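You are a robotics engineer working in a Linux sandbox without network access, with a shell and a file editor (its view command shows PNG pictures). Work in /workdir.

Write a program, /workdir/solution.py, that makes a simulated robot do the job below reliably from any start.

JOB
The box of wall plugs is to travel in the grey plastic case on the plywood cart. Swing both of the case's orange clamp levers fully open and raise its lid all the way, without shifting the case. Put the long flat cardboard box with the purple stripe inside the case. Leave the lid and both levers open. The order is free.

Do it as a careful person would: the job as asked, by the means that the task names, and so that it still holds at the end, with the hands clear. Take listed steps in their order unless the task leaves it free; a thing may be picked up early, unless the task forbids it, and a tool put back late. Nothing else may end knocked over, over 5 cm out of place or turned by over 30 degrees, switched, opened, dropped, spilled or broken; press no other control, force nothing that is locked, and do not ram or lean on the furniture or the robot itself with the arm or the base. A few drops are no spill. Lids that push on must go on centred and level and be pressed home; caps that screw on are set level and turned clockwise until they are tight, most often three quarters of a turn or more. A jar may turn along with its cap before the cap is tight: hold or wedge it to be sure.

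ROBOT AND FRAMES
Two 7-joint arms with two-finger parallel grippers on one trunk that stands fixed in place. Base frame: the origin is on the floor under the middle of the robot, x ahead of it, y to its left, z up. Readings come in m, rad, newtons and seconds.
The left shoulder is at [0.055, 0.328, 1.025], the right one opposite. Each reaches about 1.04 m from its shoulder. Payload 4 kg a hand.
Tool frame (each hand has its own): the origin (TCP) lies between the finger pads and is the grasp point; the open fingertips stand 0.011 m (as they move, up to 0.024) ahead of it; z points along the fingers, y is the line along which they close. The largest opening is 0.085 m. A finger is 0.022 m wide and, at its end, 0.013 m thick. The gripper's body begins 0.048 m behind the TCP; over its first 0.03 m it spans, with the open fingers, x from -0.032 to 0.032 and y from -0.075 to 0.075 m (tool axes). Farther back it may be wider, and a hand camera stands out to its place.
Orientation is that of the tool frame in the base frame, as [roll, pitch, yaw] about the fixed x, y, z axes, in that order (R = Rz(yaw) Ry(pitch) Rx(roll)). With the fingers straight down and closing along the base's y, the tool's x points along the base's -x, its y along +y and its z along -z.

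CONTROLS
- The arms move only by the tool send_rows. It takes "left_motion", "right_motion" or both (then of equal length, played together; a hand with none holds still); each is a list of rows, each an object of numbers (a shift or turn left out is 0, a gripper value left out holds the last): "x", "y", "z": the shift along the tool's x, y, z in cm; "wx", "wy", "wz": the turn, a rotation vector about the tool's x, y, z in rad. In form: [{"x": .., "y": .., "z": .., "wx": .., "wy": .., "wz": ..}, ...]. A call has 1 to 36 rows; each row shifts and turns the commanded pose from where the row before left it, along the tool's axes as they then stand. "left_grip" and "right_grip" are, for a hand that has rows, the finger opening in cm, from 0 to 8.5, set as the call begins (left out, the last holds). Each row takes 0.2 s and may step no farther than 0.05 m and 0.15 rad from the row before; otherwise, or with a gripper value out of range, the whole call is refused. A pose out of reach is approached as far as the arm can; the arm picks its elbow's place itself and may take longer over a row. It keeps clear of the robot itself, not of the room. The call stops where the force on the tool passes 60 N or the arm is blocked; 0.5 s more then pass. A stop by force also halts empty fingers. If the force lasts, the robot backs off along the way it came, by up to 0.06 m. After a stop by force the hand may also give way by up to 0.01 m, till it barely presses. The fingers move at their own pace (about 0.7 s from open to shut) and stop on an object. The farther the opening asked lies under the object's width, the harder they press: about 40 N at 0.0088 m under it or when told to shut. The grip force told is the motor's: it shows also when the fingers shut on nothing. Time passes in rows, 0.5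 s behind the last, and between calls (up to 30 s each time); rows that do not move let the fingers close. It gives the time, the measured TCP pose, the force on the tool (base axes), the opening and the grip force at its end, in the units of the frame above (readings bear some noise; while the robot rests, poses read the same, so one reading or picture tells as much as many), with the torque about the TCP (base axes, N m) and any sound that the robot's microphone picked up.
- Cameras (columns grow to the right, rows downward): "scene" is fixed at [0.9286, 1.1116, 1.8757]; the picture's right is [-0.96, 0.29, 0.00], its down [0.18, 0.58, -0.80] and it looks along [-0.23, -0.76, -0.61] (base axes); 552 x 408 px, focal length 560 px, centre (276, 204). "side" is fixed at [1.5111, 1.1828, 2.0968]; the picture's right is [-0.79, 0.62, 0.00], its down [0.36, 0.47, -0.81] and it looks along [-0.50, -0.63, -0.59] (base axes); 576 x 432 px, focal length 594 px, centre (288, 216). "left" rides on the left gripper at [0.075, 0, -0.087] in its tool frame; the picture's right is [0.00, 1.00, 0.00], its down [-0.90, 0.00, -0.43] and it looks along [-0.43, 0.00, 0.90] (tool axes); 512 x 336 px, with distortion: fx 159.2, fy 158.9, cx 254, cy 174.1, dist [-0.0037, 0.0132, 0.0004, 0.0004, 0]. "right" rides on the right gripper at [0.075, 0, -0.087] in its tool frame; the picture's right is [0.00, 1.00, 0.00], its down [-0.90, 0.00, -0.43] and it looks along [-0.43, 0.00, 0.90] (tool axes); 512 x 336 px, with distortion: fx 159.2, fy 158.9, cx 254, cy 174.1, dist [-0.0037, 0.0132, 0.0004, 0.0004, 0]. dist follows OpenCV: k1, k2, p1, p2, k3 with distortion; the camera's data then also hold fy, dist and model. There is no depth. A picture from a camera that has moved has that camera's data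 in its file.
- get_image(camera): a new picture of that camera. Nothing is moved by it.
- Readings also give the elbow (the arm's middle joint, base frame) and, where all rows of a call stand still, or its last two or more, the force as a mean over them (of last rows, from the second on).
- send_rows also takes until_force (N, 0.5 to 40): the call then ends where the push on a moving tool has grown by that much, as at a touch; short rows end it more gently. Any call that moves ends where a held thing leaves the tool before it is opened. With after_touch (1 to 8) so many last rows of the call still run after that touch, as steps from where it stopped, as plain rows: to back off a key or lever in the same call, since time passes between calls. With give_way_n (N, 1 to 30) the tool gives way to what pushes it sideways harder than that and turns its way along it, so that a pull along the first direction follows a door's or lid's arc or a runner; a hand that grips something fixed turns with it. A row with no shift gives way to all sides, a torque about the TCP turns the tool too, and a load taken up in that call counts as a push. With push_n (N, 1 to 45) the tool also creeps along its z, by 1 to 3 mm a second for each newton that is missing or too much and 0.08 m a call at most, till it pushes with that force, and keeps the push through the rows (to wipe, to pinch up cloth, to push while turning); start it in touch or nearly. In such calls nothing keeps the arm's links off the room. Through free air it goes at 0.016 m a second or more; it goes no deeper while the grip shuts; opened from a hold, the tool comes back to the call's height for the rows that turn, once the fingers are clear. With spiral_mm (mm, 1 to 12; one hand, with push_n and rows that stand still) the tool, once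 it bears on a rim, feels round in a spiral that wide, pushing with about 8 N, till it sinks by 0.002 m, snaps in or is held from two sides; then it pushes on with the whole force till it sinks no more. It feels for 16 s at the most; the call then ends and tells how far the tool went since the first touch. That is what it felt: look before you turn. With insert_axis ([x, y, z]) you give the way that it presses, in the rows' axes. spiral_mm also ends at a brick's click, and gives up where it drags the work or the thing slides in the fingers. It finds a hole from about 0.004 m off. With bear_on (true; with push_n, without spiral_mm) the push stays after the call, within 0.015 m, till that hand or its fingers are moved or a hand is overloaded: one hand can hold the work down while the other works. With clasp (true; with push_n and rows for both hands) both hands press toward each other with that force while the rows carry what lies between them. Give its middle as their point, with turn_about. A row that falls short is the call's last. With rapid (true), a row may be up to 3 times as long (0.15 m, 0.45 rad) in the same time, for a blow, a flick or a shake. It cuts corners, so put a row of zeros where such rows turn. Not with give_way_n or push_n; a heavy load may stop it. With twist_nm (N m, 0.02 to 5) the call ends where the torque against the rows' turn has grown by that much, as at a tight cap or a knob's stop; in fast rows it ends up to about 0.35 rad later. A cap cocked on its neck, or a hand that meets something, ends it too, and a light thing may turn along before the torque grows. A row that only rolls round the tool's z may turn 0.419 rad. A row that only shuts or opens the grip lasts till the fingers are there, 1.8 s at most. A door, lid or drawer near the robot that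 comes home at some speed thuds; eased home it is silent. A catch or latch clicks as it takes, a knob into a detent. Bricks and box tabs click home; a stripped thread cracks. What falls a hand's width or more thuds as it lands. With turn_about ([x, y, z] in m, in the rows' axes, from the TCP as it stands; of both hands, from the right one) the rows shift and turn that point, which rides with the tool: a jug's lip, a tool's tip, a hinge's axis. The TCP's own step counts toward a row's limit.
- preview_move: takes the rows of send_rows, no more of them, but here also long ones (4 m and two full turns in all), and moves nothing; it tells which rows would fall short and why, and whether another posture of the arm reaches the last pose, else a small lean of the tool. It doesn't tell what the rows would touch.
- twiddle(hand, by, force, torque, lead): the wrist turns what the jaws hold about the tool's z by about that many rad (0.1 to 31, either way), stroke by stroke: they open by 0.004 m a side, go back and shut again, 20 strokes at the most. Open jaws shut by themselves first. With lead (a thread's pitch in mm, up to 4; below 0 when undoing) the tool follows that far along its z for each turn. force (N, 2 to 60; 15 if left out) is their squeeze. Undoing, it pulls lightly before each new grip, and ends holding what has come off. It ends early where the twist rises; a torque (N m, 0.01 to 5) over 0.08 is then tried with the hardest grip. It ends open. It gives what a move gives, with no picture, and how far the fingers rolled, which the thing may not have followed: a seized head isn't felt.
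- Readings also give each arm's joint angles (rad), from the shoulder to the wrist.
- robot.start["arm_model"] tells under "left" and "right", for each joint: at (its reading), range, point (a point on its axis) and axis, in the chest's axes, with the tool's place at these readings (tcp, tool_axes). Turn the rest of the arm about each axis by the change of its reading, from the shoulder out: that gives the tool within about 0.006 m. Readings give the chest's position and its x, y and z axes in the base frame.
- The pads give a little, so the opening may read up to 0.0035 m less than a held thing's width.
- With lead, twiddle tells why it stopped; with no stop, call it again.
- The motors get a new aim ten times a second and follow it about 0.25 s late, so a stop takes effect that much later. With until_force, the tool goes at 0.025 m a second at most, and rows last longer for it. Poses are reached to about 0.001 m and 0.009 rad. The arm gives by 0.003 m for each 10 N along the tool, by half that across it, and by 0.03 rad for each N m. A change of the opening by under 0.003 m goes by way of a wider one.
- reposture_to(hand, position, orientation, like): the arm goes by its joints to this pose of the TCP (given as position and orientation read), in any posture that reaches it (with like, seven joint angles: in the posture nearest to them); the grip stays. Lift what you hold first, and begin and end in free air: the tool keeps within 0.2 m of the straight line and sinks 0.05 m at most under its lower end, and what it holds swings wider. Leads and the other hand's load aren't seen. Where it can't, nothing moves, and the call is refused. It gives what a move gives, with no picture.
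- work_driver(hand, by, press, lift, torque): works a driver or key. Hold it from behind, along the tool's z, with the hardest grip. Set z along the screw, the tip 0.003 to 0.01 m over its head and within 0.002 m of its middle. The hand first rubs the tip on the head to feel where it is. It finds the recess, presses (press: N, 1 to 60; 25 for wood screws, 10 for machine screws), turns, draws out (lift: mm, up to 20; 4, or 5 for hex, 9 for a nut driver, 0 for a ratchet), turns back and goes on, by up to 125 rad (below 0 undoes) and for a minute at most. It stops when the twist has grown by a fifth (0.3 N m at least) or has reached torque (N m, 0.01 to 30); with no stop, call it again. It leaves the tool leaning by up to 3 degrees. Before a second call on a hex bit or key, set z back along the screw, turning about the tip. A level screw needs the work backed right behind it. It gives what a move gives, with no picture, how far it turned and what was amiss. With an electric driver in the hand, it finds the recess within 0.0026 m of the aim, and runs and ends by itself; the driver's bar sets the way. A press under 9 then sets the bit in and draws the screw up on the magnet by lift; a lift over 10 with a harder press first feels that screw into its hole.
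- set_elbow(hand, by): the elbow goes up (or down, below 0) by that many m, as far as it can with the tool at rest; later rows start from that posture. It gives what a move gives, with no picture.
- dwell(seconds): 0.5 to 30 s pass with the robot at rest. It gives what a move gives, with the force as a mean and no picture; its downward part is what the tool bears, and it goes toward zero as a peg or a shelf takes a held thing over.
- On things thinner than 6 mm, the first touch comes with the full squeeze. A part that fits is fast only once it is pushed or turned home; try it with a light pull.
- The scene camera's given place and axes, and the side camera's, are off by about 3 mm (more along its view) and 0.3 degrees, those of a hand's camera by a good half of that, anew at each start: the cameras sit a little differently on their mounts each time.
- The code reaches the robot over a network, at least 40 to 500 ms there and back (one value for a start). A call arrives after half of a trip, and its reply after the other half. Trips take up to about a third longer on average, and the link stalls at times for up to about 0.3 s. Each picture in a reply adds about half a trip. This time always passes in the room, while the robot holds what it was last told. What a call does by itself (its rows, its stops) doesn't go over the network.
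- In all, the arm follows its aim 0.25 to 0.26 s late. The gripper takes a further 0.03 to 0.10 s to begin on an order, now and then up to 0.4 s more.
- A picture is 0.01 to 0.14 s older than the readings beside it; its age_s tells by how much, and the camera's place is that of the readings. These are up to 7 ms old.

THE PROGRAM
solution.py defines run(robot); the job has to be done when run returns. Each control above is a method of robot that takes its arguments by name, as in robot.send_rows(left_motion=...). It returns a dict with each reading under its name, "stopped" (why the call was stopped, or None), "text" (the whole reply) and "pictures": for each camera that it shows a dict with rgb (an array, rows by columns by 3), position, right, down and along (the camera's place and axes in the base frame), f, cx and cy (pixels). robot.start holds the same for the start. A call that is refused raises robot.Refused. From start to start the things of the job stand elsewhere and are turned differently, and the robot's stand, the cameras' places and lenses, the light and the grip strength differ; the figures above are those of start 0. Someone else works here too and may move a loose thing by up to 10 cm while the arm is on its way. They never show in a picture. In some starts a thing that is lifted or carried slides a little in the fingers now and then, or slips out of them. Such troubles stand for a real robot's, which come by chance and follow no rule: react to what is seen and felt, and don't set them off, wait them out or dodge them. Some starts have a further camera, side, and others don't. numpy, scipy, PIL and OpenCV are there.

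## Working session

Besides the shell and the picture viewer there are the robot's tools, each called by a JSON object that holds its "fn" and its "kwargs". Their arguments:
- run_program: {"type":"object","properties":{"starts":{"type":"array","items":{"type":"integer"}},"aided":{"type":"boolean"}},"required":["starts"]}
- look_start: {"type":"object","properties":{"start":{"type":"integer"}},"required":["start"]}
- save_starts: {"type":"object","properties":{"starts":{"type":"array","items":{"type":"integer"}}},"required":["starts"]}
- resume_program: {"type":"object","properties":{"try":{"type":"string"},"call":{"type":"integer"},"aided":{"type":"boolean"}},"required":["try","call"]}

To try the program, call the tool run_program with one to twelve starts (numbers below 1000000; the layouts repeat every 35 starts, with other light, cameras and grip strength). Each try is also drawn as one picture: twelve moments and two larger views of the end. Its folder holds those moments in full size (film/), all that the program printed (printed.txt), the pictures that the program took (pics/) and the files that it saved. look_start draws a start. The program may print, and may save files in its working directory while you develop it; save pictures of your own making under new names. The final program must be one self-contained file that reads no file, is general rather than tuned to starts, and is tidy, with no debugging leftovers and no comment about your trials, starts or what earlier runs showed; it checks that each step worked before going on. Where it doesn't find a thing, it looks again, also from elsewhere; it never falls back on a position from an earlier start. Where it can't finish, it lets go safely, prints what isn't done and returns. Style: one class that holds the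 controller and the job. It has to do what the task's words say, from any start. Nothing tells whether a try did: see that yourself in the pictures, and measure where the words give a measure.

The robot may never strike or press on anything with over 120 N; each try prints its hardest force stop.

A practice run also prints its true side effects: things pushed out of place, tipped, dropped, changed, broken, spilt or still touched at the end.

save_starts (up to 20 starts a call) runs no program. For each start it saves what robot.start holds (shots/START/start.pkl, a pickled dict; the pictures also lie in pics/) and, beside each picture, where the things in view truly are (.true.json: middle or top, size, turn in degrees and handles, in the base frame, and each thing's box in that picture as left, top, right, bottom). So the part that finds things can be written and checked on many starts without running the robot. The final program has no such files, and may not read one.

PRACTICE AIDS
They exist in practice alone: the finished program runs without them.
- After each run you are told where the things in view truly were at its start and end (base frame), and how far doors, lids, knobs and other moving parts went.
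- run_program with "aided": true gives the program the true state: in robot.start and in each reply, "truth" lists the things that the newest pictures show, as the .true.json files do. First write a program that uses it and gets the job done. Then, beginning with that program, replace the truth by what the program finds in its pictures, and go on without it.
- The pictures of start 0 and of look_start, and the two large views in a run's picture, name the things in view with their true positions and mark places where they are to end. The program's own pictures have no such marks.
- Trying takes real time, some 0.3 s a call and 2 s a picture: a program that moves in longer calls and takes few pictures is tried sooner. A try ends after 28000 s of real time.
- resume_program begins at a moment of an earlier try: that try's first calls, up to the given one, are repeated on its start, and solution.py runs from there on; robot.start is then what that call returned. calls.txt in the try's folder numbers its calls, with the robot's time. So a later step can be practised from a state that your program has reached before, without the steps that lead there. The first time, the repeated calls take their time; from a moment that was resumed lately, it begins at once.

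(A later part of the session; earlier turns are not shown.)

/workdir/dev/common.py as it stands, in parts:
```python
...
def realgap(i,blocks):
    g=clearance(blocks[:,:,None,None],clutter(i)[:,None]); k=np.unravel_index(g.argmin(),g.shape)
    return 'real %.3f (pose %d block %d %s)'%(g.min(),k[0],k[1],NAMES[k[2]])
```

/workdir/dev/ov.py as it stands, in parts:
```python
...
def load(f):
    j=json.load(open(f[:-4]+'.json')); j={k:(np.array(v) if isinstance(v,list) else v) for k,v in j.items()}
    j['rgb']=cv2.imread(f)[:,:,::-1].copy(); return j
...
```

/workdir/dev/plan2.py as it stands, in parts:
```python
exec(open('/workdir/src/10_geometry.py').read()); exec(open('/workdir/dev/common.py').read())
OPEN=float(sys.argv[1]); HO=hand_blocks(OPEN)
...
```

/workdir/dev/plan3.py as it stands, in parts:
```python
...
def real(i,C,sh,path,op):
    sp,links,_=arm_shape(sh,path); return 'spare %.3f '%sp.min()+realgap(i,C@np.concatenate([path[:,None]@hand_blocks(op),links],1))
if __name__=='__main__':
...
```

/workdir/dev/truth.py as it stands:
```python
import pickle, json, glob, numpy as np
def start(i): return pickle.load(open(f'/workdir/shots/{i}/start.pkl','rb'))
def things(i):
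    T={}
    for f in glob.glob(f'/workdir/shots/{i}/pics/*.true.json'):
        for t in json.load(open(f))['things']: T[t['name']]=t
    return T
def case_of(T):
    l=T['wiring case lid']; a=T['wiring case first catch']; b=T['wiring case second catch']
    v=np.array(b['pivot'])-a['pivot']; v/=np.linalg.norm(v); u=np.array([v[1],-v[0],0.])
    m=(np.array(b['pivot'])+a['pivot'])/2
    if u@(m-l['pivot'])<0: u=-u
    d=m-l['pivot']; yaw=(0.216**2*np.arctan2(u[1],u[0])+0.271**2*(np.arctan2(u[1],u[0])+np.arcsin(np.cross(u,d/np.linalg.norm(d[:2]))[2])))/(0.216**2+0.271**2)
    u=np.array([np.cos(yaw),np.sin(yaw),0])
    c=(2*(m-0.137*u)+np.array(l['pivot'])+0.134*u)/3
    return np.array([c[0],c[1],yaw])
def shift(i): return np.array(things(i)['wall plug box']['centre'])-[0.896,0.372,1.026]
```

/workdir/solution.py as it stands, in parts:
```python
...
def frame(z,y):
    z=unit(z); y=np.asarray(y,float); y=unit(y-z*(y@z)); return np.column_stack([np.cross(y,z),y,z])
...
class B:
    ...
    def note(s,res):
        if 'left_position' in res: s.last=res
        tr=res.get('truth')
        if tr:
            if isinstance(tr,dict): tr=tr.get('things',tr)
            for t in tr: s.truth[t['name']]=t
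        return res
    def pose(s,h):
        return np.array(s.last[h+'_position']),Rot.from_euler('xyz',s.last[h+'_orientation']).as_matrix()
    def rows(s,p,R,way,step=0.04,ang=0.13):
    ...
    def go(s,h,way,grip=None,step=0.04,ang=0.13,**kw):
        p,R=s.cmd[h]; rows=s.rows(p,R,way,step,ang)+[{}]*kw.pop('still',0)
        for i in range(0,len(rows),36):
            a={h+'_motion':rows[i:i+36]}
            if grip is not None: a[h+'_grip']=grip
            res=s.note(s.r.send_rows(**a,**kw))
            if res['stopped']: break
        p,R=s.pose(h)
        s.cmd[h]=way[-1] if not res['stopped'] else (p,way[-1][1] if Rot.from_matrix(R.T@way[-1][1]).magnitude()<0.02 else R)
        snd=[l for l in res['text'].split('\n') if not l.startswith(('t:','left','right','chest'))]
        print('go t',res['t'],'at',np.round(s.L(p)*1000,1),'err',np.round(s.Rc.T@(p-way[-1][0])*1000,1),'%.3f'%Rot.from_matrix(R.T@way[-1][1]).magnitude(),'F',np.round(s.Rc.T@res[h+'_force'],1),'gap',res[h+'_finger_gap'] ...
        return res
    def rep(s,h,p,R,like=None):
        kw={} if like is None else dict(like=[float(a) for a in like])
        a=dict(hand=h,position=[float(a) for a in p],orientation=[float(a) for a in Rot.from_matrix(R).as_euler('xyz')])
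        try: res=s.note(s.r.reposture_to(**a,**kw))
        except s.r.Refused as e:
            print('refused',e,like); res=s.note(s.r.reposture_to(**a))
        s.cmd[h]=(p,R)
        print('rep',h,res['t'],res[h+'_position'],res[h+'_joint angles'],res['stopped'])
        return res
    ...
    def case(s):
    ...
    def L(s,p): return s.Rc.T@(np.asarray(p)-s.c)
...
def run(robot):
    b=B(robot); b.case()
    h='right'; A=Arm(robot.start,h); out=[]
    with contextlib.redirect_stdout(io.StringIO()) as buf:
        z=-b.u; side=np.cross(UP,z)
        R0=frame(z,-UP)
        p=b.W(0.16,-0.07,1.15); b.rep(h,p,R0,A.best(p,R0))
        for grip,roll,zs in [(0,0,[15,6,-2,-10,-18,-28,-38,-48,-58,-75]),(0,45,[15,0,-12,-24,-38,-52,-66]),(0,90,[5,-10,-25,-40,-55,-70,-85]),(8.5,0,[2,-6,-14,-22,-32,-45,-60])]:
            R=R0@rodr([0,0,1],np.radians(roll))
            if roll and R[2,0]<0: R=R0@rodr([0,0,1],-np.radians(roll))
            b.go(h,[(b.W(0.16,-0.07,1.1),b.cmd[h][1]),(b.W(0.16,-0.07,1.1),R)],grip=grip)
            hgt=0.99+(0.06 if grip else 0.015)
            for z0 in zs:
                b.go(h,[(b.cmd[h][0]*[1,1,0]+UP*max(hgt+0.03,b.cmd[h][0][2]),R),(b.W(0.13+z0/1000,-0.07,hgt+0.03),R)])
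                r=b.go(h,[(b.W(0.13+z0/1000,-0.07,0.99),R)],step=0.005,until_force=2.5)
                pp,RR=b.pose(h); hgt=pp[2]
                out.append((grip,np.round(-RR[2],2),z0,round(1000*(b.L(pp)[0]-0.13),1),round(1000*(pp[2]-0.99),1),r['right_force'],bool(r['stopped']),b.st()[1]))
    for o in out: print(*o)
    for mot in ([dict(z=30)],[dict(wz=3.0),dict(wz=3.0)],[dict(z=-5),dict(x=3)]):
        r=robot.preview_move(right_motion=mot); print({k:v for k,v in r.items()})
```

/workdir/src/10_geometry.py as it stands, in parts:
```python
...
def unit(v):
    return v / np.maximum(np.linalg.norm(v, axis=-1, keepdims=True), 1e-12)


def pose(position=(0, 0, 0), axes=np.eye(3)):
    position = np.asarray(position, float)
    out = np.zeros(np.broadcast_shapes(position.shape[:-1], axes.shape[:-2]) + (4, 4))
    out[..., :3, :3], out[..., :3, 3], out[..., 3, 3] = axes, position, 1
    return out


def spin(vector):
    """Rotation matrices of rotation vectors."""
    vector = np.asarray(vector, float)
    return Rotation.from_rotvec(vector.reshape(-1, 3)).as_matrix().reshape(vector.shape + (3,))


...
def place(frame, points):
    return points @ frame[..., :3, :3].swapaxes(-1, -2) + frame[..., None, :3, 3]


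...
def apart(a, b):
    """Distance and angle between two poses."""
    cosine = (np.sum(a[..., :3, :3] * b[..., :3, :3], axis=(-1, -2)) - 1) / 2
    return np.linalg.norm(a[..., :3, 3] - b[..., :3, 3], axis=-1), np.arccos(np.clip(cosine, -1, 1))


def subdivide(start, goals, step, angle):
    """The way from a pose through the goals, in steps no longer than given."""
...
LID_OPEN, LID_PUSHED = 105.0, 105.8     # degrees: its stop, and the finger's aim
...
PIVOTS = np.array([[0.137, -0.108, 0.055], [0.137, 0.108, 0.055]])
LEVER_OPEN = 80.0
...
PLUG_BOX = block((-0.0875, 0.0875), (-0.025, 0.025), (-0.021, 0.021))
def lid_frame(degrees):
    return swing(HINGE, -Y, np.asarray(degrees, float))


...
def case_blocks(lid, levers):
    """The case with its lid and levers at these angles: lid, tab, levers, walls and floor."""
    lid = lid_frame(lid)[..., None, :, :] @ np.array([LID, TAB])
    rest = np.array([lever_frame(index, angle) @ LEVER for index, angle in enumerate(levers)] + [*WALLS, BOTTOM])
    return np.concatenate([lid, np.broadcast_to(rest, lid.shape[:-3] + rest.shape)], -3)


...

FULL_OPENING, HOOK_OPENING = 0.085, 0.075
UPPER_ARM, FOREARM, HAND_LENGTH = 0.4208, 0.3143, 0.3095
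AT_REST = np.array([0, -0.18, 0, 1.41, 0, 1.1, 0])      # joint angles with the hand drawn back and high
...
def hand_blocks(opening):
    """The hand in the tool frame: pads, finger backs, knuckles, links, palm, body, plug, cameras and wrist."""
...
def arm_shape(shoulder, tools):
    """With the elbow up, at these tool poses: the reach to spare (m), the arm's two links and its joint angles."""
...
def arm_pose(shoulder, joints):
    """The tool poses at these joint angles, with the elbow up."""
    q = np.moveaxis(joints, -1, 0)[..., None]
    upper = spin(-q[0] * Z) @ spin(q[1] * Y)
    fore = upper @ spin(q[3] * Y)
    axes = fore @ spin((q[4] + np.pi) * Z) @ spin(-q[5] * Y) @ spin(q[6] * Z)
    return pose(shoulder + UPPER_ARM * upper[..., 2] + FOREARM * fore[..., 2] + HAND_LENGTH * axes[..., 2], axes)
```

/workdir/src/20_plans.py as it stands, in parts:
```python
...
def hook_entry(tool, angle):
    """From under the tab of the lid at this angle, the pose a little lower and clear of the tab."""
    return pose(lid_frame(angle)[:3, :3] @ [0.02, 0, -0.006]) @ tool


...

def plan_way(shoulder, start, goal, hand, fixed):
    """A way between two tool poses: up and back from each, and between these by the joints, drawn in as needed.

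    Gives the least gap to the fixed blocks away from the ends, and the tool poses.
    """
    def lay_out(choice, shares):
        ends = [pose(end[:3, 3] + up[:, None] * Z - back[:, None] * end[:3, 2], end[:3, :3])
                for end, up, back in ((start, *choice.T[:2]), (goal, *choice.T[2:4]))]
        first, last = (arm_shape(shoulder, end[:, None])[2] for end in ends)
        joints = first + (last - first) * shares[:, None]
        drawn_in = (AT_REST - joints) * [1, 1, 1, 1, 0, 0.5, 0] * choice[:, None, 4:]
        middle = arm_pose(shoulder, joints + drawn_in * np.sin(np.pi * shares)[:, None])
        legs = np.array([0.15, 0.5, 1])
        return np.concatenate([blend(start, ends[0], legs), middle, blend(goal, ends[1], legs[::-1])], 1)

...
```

```bash
cd /workdir; cat > src/40_job.py <<'E'


# ---------------------------------------------------------------- the controller and the job

class Job:
    def __init__(self, robot):
        self.robot = robot
        self.readings = robot.start
        self.aim = {hand: self.tool(hand) for hand in HANDS}
        self.opening = {hand: FULL_OPENING for hand in HANDS}
        self.load = {hand: None for hand in HANDS}      # the held box's pose in the tool frame
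        self.postured = set()
        self.heard = ''
        self.case = pose()
        self.lid, self.levers = 0.0, [0.0, 0.0]

    # ---- moving

    def tool(self, hand):
        axes = Rotation.from_euler('xyz', self.readings[f'{hand}_orientation']).as_matrix()
        return pose(self.readings[f'{hand}_position'], axes)

    def in_case(self, poses):
        return np.linalg.inv(self.case) @ poses

    def shoulder(self, hand):
        """The shoulder in the case's frame."""
        return self.in_case(pose(SHOULDERS[hand]))[:3, 3]

    def rows(self, hand, path):
        steps = np.linalg.inv(np.concatenate([[self.aim[hand]], path[:-1]])) @ path
        numbers = np.hstack([100 * steps[:, :3, 3], Rotation.from_matrix(steps[:, :3, :3]).as_rotvec()])
        return [dict(zip(('x', 'y', 'z', 'wx', 'wy', 'wz'), row)) for row in numbers.tolist()]

    def move(self, hand, goals, step=0.045, opening=None, touch=None):
        """Goes through the poses. Tells whether the force on the tool stopped it on the way."""
        options = {} if touch is None else {'until_force': touch}
        if opening is not None:
            options[f'{hand}_grip'], self.opening[hand] = 100 * opening, opening
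        path = subdivide(self.aim[hand], goals, step, 0.14)
        for part in np.array_split(path, -(-len(path) // 36)):
            self.readings = self.robot.send_rows(**{f'{hand}_motion': self.rows(hand, part)}, **options)
            self.heard += ' '.join(line for line in self.readings['text'].splitlines() if line.startswith('heard'))
            self.aim[hand] = part[-1]
            distance, turn = apart(self.tool(hand), part[-1])
            if self.readings['stopped'] or distance > 0.008 or turn > 0.04:
                self.aim[hand] = self.tool(hand)
                if touch is None or not self.readings['stopped']:
                    raise RuntimeError(f'the {hand} hand fell short: {self.readings["stopped"] or "out of reach"}')
                return True
        return False

    def hand_shape(self, hand):
        blocks = hand_blocks(self.opening[hand])
        return blocks if self.load[hand] is None else np.concatenate([[self.load[hand] @ PLUG_BOX], blocks])

    def way(self, hand, goal):
        """A clear way to a pose, past the case and the other arm."""
        other = OTHER[hand]
        tool = self.in_case(self.aim[other])
        fixed = np.concatenate([case_blocks(self.lid, self.levers), tool @ self.hand_shape(other),
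                                arm_shape(self.shoulder(other), tool[None])[1][0]])
        start, goal = self.in_case(np.array([self.aim[hand], goal]))
        gap, path = plan_way(SHOULDERS[hand], self.case, start, goal, self.hand_shape(hand), fixed)
        if gap < 0:
            raise RuntimeError(f'no clear way for the {hand} hand')
        return self.case @ path

    def reposture(self, hand, like):
        """At rest, takes up the posture that the plans count on, with the wrist turned as for the given pose."""
        joints = AT_REST.copy()
        joints[[4, 6]] = arm_shape(SHOULDERS[hand], like[None])[2][0, [4, 6]]
        goal = arm_pose(SHOULDERS[hand], joints)
        self.readings = self.robot.reposture_to(
            hand=hand, position=goal[:3, 3].tolist(), like=(joints * JOINT_SIGNS[hand]).tolist(),
            orientation=Rotation.from_matrix(goal[:3, :3]).as_euler('xyz').tolist())
        self.aim[hand] = goal
        self.postured.add(hand)

    def rest(self, hand):
        goal = arm_pose(SHOULDERS[hand], AT_REST)
        if hand in self.postured and apart(self.aim[hand], goal)[0] > 0.01:
            self.move(hand, self.way(hand, goal))

    def reaches(self, hand, path):
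        picks = np.unique(np.linspace(0, len(path) - 1, 36).round().astype(int))
        return 'short' not in self.robot.preview_move(**{f'{hand}_motion': self.rows(hand, path[picks])})['text']

    def go(self, hand, task, opening=None):
        """Brings the hand to the first pose of a task, in a posture that gets through all of it."""
        if opening is not None:
            self.opening[hand] = opening
        if hand not in self.postured:
            self.move(hand, [pose(0.12 * Z) @ self.aim[hand]], opening=opening)
            self.reposture(hand, task[0])
        path = self.way(hand, task[0])
        if not self.reaches(hand, np.concatenate([path, task])):
            self.rest(hand)
            self.reposture(hand, task[0])
            path = self.way(hand, task[0])
        self.move(hand, path, opening=opening)

    def best_hand(self, plan, *arguments):
        """The hand whose plan scores best, and that plan."""
        plans = {hand: plan(self.shoulder(hand), *arguments) for hand in HANDS}
        busy = {hand: apart(self.aim[hand], self.case)[0] < 0.4 for hand in HANDS}
        hand = max(HANDS, key=lambda hand: plans[hand][0] + 0.5 * busy[hand])
        return (hand, *plans[hand])

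    # ---- levers and lid

    def swing_lever(self, index, goal):
        hand, value, drag, push = self.best_hand(plan_lever, index, self.levers, self.lid, goal)
        drag, push = self.case @ drag, self.case @ push
        hover = pose(0.014 * Z) @ np.concatenate([drag, push])[0]
        self.rest(OTHER[hand])
        self.go(hand, np.concatenate([[hover], drag, push]), opening=0)
        if len(drag):
            self.move(hand, [pose(-0.005 * Z) @ drag[0]], step=0.004, touch=2.5)
            offset = self.aim[hand][2, 3] - drag[0, 2, 3]
            print('offset', offset)
            press = np.linspace(0.003, 0.002, len(drag))[:, None]
            self.move(hand, pose((offset - press) * Z) @ drag, step=0.005)
            self.move(hand, [pose(0.008 * Z) @ drag[-1], pose(0.014 * Z) @ push[0]], step=0.008)
        self.heard = ''
        self.move(hand, [*push, push[-1]], step=0.005)
        self.move(hand, [pose(0.012 * Z) @ push[-2]], step=0.01)
        self.levers[index] = LEVER_OPEN if 'click' in self.heard else goal

    def raise_lid(self):
        hand, value, arc = self.best_hand(plan_hook, self.lid)
        entry = hook_entry(arc[0], self.lid)
        under = pose(lid_frame(self.lid)[:3, :3] @ [0, 0, -0.006]) @ arc[0]
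        leave = hook_entry(hook_entry(arc[-1], LID_OPEN), LID_OPEN)
        self.rest(OTHER[hand])
        self.go(hand, self.case @ np.concatenate([[entry], arc]), opening=HOOK_OPENING)
        self.move(hand, [self.case @ under], step=0.005)
        self.move(hand, self.case @ arc)
        self.lid = LID_OPEN
        self.move(hand, self.case @ np.array([arc[-3], leave]), step=0.01)
E
python - <<'E'
s=open('/workdir/src/10_geometry.py').read()
s=s.replace("FULL_OPENING, HOOK_OPENING =","""HANDS = ('left', 'right')
OTHER = dict(zip(HANDS, HANDS[::-1]))
SHOULDERS = {'left': np.array([0.06, 0.335, 1.025]), 'right': np.array([0.06, -0.335, 1.025])}
JOINT_SIGNS = {'left': np.ones(7), 'right': np.array([-1, 1, -1, 1, -1, 1, -1])}
FULL_OPENING, HOOK_OPENING =""")
open('/workdir/src/10_geometry.py','w').write(s)
s=open('/workdir/src/20_plans.py').read()
s=s.replace('''def plan_way(shoulder, start, goal, hand, fixed):''','''def plan_way(shoulder, case, start, goal, hand, fixed):''')
s=s.replace('''    def lay_out(choice, shares):
        ends =''','''    shoulder = place(np.linalg.inv(case), shoulder[None])[0]
    rest = AT_REST + np.arctan2(case[1, 0], case[0, 0]) * np.eye(7)[0]

    def lay_out(choice, shares):
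        ends =''')
s=s.replace('''        joints = first + (last - first) * shares[:, None]
        drawn_in = (AT_REST - joints)''','''        for joints in (first, last):
            joints[..., 0] -= 2 * np.pi * np.round((joints[..., 0] - rest[0]) / (2 * np.pi))
        joints = first + (last - first) * shares[:, None]
        drawn_in = (rest - joints)''')
open('/workdir/src/20_plans.py','w').write(s)
E
cat > dev/aid.py <<'E'

import time
np.set_printoptions(suppress=True,precision=3,linewidth=200)
class Spy:
    """dev: logs each call"""
    def __init__(s,robot): s.r=robot; s.start=robot.start; s.Refused=robot.Refused; s.truth={}; s.note(robot.start); s.job=None
    def note(s,res):
        for t in res.get('truth') or []: s.truth[t['name']]=t
    def state(s):
        T=s.truth
        try: return [T[k]['now'] for k in('wiring case first catch','wiring case second catch','wiring case lid')],T['wiring case second catch']['pivot'][:2],T['wall plug box']['centre']
        except KeyError: return ''
    def __getattr__(s,name):
        def call(**kw):
            import sys
            who=[]; f=sys._getframe(1)
            while f and len(who)<3: who.append(f.f_code.co_name); f=f.f_back
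            who='<'.join(w for w in who if w not in('move',))
            try: res=getattr(s.r,name)(**kw)
            except s.Refused as e: print('  REFUSED',name,who,e); raise
            s.note(res)
            if name=='preview_move':
                if 'short' in res['text']: print('  preview',res['text'][:300])
            elif name=='get_image': print('  pic',kw['camera'],who)
            else:
                h=kw.get('hand') or ('left' if 'left_motion' in kw else 'right')
                T=pose(res[h+'_position'],Rotation.from_euler('xyz',res[h+'_orientation']).as_matrix()); L=np.linalg.inv(s.job.case)@T
                sp,links,j=arm_shape(SHOULDERS[h],T[None]); q=np.array(res[h+'_joint angles'])*JOINT_SIGNS[h]
                el=links[0,0,:3,3]*2-SHOULDERS[h]
                snd=[l[:90] for l in res['text'].split('\n') if not l.startswith(('t:','left','right','chest'))]
                print('  %5.1f'%res['t'],h[0],who,len(kw.get(h+'_motion',[])),'at',np.round(L[:3,3]*1000).astype(int),'F',np.round(s.job.case[:3,:3].T@res[h+'_force'],1),'g%.0f'%(1000*res[h+'_finger_gap']),'q',np.round(q,1),'el',np.round(1000*(res[h+'_elbow']-el)).astype(int),'sp%.0f'%(1000*sp[0]),*s.state(),*snd)
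            return res
        return call
def true_case(T):
    l=T['wiring case lid']; a=T['wiring case first catch']; b=T['wiring case second catch']
    v=unit(np.array(b['pivot'])-a['pivot']); u=np.array([v[1],-v[0],0.])
    m=(np.array(b['pivot'])+a['pivot'])/2
    if u@(m-l['pivot'])<0: u=-u
    d=m-l['pivot']; yaw=np.arctan2(u[1],u[0])+0.6*np.arcsin(np.cross(u,d/np.linalg.norm(d[:2]))[2])
    u=np.array([np.cos(yaw),np.sin(yaw),0]); c=(2*(m-0.137*u)+np.array(l['pivot'])+0.134*u)/3
    return pose([c[0],c[1],0.88],spin(yaw*Z))
E
cat > dev/r1.py <<'E'
def run(robot):
    spy=Spy(robot); job=Job(spy); spy.job=job
    job.case=true_case(spy.truth)
    order=sorted((0,1),key=lambda k:min(np.linalg.norm(job.shoulder(h)-PIVOTS[k]) for h in HANDS))
    later=[]
    for k in order:
        goal=77
        v=job.best_hand(plan_lever,k,job.levers,0,77)[1]
        if v<-4 and job.best_hand(plan_lever,k,[55,55],105,77)[1]>v: goal=55; later.append(k)
        print('lever',k,v,goal)
        job.swing_lever(k,goal)
    job.case=true_case(spy.truth)
    job.raise_lid()
    for k in later: job.swing_lever(k,77)
    for h in HANDS: job.rest(h)
E
cat src/10_geometry.py src/20_plans.py src/40_job.py dev/aid.py dev/r1.py > solution.py
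cat > dev/fake.py <<'E'
# kinematic stand-in for the robot: checks that the code runs and the ways are clear of the true clutter
import pickle,sys,time
exec(open('/workdir/solution.py').read()); exec(open('/workdir/dev/common.py').read())
class Fake:
    class Refused(Exception): pass
    def __init__(s,i):
        s.i=i; s.start=dict(start(i)); s.start['truth']=list(things(i).values()); s.t=0; s.gap={h:0.085 for h in HANDS}; s.worst=(1,)
        s.T={h:pose(s.start[h+'_position'],Rotation.from_euler('xyz',s.start[h+'_orientation']).as_matrix()) for h in HANDS}
    def read(s,stopped=None):
        r=dict(t=s.t,stopped=stopped,text='heard: click')
        for h in HANDS:
            sp,l,j=arm_shape(SHOULDERS[h],s.T[h][None])
            r.update({h+'_position':s.T[h][:3,3],h+'_orientation':Rotation.from_matrix(s.T[h][:3,:3]).as_euler('xyz'),h+'_force':np.zeros(3),h+'_finger_gap':s.gap[h],h+'_joint angles':j[0]*JOINT_SIGNS[h],h+'_elbow':l[0,0,:3,3]*2-SHOULDERS[h]})
        return r
    def send_rows(s,**kw):
        for h in HANDS:
            if h+'_grip' in kw: s.gap[h]=kw[h+'_grip']/100
            P=[]
            for r in kw.get(h+'_motion',[]):
                d=np.array([r[k] for k in'xyz'])/100; w=np.array([r['w'+k] for k in'xyz']); assert np.linalg.norm(d)<=0.05 and np.linalg.norm(w)<=0.15
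                s.T[h]=s.T[h]@pose(d,spin(w)); P.append(s.T[h]); s.t+=0.2
            if P:
                P=np.array(P); sp,l,j=arm_shape(SHOULDERS[h],P); B=np.concatenate([P[:,None]@hand_blocks(s.gap[h]),l],1)
                print('      spare %.3f'%sp.min(),realgap(s.i,B),'of',len(P))
        s.t+=0.8
        if 'until_force' in kw and kw['until_force']==2.5: s.T[h if h+'_motion' in kw else 'left'][2,3]+=0.005; return s.read('force')
        return s.read()
    def reposture_to(s,hand,position,orientation,like):
        s.T[hand]=pose(position,Rotation.from_euler('xyz',orientation).as_matrix()); s.t+=8; return s.read()
    def preview_move(s,**kw): return dict(text='ok')
for i in sys.argv[1:]:
    t=time.time(); print('=====',i); run(Fake(int(i))); print('cpu',time.time()-t)
E
python dev/fake.py 32 | cut -c1-170 | sed 's/\[0.0, 0.0, -*0.0\].*//'
```

```text
===== 32
lever 1 -0.30244513251029603 77
      spare -0.029 real 0.080 (pose 0 block 0 sanderfoot) of 3
    1.4 r go<swing_lever 3 at [-438  110  369] F [0. 0. 0.] g0 q [ 0.   0.   0.   1.2 -0.   1.9 -3.1] el [0 0 0] sp-29 
    9.4 r reposture<go<swing_lever 0 at [-343   17  451] F [0. 0. 0.] g0 q [-0.  -0.2 -0.   1.4 -0.1  1.1 -0.1] el [0 0 0] sp167 
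      spare 0.053 real 0.080 (pose 0 block 0 sanderfoot) of 28
   15.8 r go<swing_lever 28 at [132 105 147] F [0. 0. 0.] g0 q [-0.4  0.9  0.   0.8 -0.1  0.7 -0.1] el [0 0 0] sp53 
      spare 0.054 real 0.080 (pose 0 block 0 sanderfoot) of 5
   17.6 r swing_lever<run 5 at [132 105 133] F [0. 0. 0.] g0 q [-0.4  0.9  0.   0.8 -0.1  0.7 -0.1] el [0 0 0] sp58 
offset 6.661338147750939e-16
      spare 0.032 real 0.080 (pose 0 block 0 sanderfoot) of 9
   20.2 r swing_lever<run 9 at [165 105 117] F [0. 0. 0.] g0 q [-0.4  1.   0.   0.6 -0.1  0.8 -0.1] el [0 0 0] sp32 
      spare 0.029 real 0.080 (pose 0 block 0 sanderfoot) of 5
   22.0 r swing_lever<run 5 at [149 105 136] F [0. 0. 0.] g0 q [-0.4  0.9  0.   0.7 -0.1  0.8 -0.1] el [0 0 0] sp40 
      spare 0.029 real 0.080 (pose 0 block 0 sanderfoot) of 13
   25.4 r swing_lever<run 13 at [174 106  96] F [0. 0. 0.] g0 q [-0.5  1.   0.   0.6 -0.1  0.8 -0.1] el [0 0 0] sp29 
      spare 0.027 real 0.080 (pose 0 block 0 sanderfoot) of 3
   26.8 r swing_lever<run 3 at [170 106 116] F [0. 0. 0.] g0 q [-0.5  1.   0.   0.6 -0.1  0.8 -0.1] el [0 0 0] sp27 
lever 0 -3.9315036221031705 77
      spare 0.024 real 0.063 (pose 27 block 0 sander) of 28
   33.2 r go<swing_lever 28 at [130 -99 146] F [0. 0. 0.] g0 q [-0.2  1.   0.   0.6 -0.1  0.7  0. ] el [0 0 0] sp24 
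      spare 0.025 real 0.063 (pose 0 block 0 sander) of 5
   35.0 r swing_lever<run 5 at [130 -99 132] F [0. 0. 0.] g0 q [-0.2  1.   0.   0.6 -0.1  0.7  0. ] el [0 0 0] sp28 
offset 2.220446049250313e-16
      spare 0.002 real 0.042 (pose 8 block 3 sander) of 9
   37.6 r swing_lever<run 9 at [164 -99 118] F [0. 0. 0.] g0 q [-0.2  1.2  0.   0.3 -0.1  0.8  0. ] el [0 0 0] sp2 
      spare -0.000 real 0.042 (pose 0 block 3 sander) of 5
   39.4 r swing_lever<run 5 at [ 147 -101  134] F [0. 0. 0.] g0 q [-0.2  1.1  0.   0.4 -0.1  0.8  0. ] el [0 0 0] sp11 
      spare -0.000 real 0.042 (pose 8 block 3 sander) of 12
   42.6 r swing_lever<run 12 at [173 -96  95] F [0. 0. 0.] g0 q [-0.3  1.3  0.   0.2 -0.1  0.8  0. ] el [0 0 0] sp-0 
      spare -0.001 real 0.042 (pose 2 block 3 sander) of 3
   44.0 r swing_lever<run 3 at [168 -98 115] F [0. 0. 0.] g0 q [-0.3  1.3  0.   0.2 -0.1  0.9  0. ] el [0 0 0] sp-1 
      spare 0.012 real 0.062 (pose 0 block 1 sander) of 25
   49.8 r rest<raise_lid 25 at [-334   29  451] F [0. 0. 0.] g0 q [-0.  -0.2 -0.   1.4 -0.   1.1  0. ] el [0 0 0] sp167 
      spare -0.029 real 0.080 (pose 0 block 0 sanderfoot) of 3
   51.2 l go<raise_lid 3 at [-26 639 369] F [0. 0. 0.] g75 q [0.  0.  0.  1.2 0.  1.9 3.1] el [0 0 0] sp-29 
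   59.2 l reposture<go<raise_lid 0 at [-93 403 564] F [0. 0. 0.] g75 q [-0.  -0.2 -0.   1.4 -1.   1.1 -0.1] el [0 0 0] sp167 
      spare 0.012 real 0.020 (pose 29 block 15 tub) of 30
   66.0 l go<raise_lid 30 at [153  25 118] F [0. 0. 0.] g75 q [ 0.2  1.2  0.   0.4 -1.   0.9 -0.1] el [0 0 0] sp12 
      spare 0.015 real 0.021 (pose 0 block 15 tub) of 4
   67.6 l raise_lid<run 4 at [133  25 118] F [0. 0. 0.] g75 q [ 0.2  1.2  0.   0.6 -1.   0.8 -0. ] el [0 0 0] sp25 
      spare 0.023 real 0.028 (pose 0 block 15 tub) of 33
   75.0 l raise_lid<run 33 at [-235   35  391] F [0. 0. 0.] g75 q [ 0.9  0.5  0.   1.   0.1  0.5 -0.7] el [0 0 0] sp87 
      spare 0.061 real 0.080 (pose 0 block 0 sanderfoot) of 8
   77.4 l raise_lid<run 8 at [-234   35  432] F [0. 0. 0.] g75 q [ 0.9  0.5  0.   0.9  0.1  0.6 -0.6] el [0 0 0] sp61 
      spare 0.068 real 0.080 (pose 0 block 0 sanderfoot) of 29
   84.0 l rest<run 29 at [ 78 558 451] F [0. 0. 0.] g75 q [ 0.  -0.2 -0.   1.4  0.   1.1 -0. ] el [0 0 0] sp167 
cpu 18.180436611175537
```

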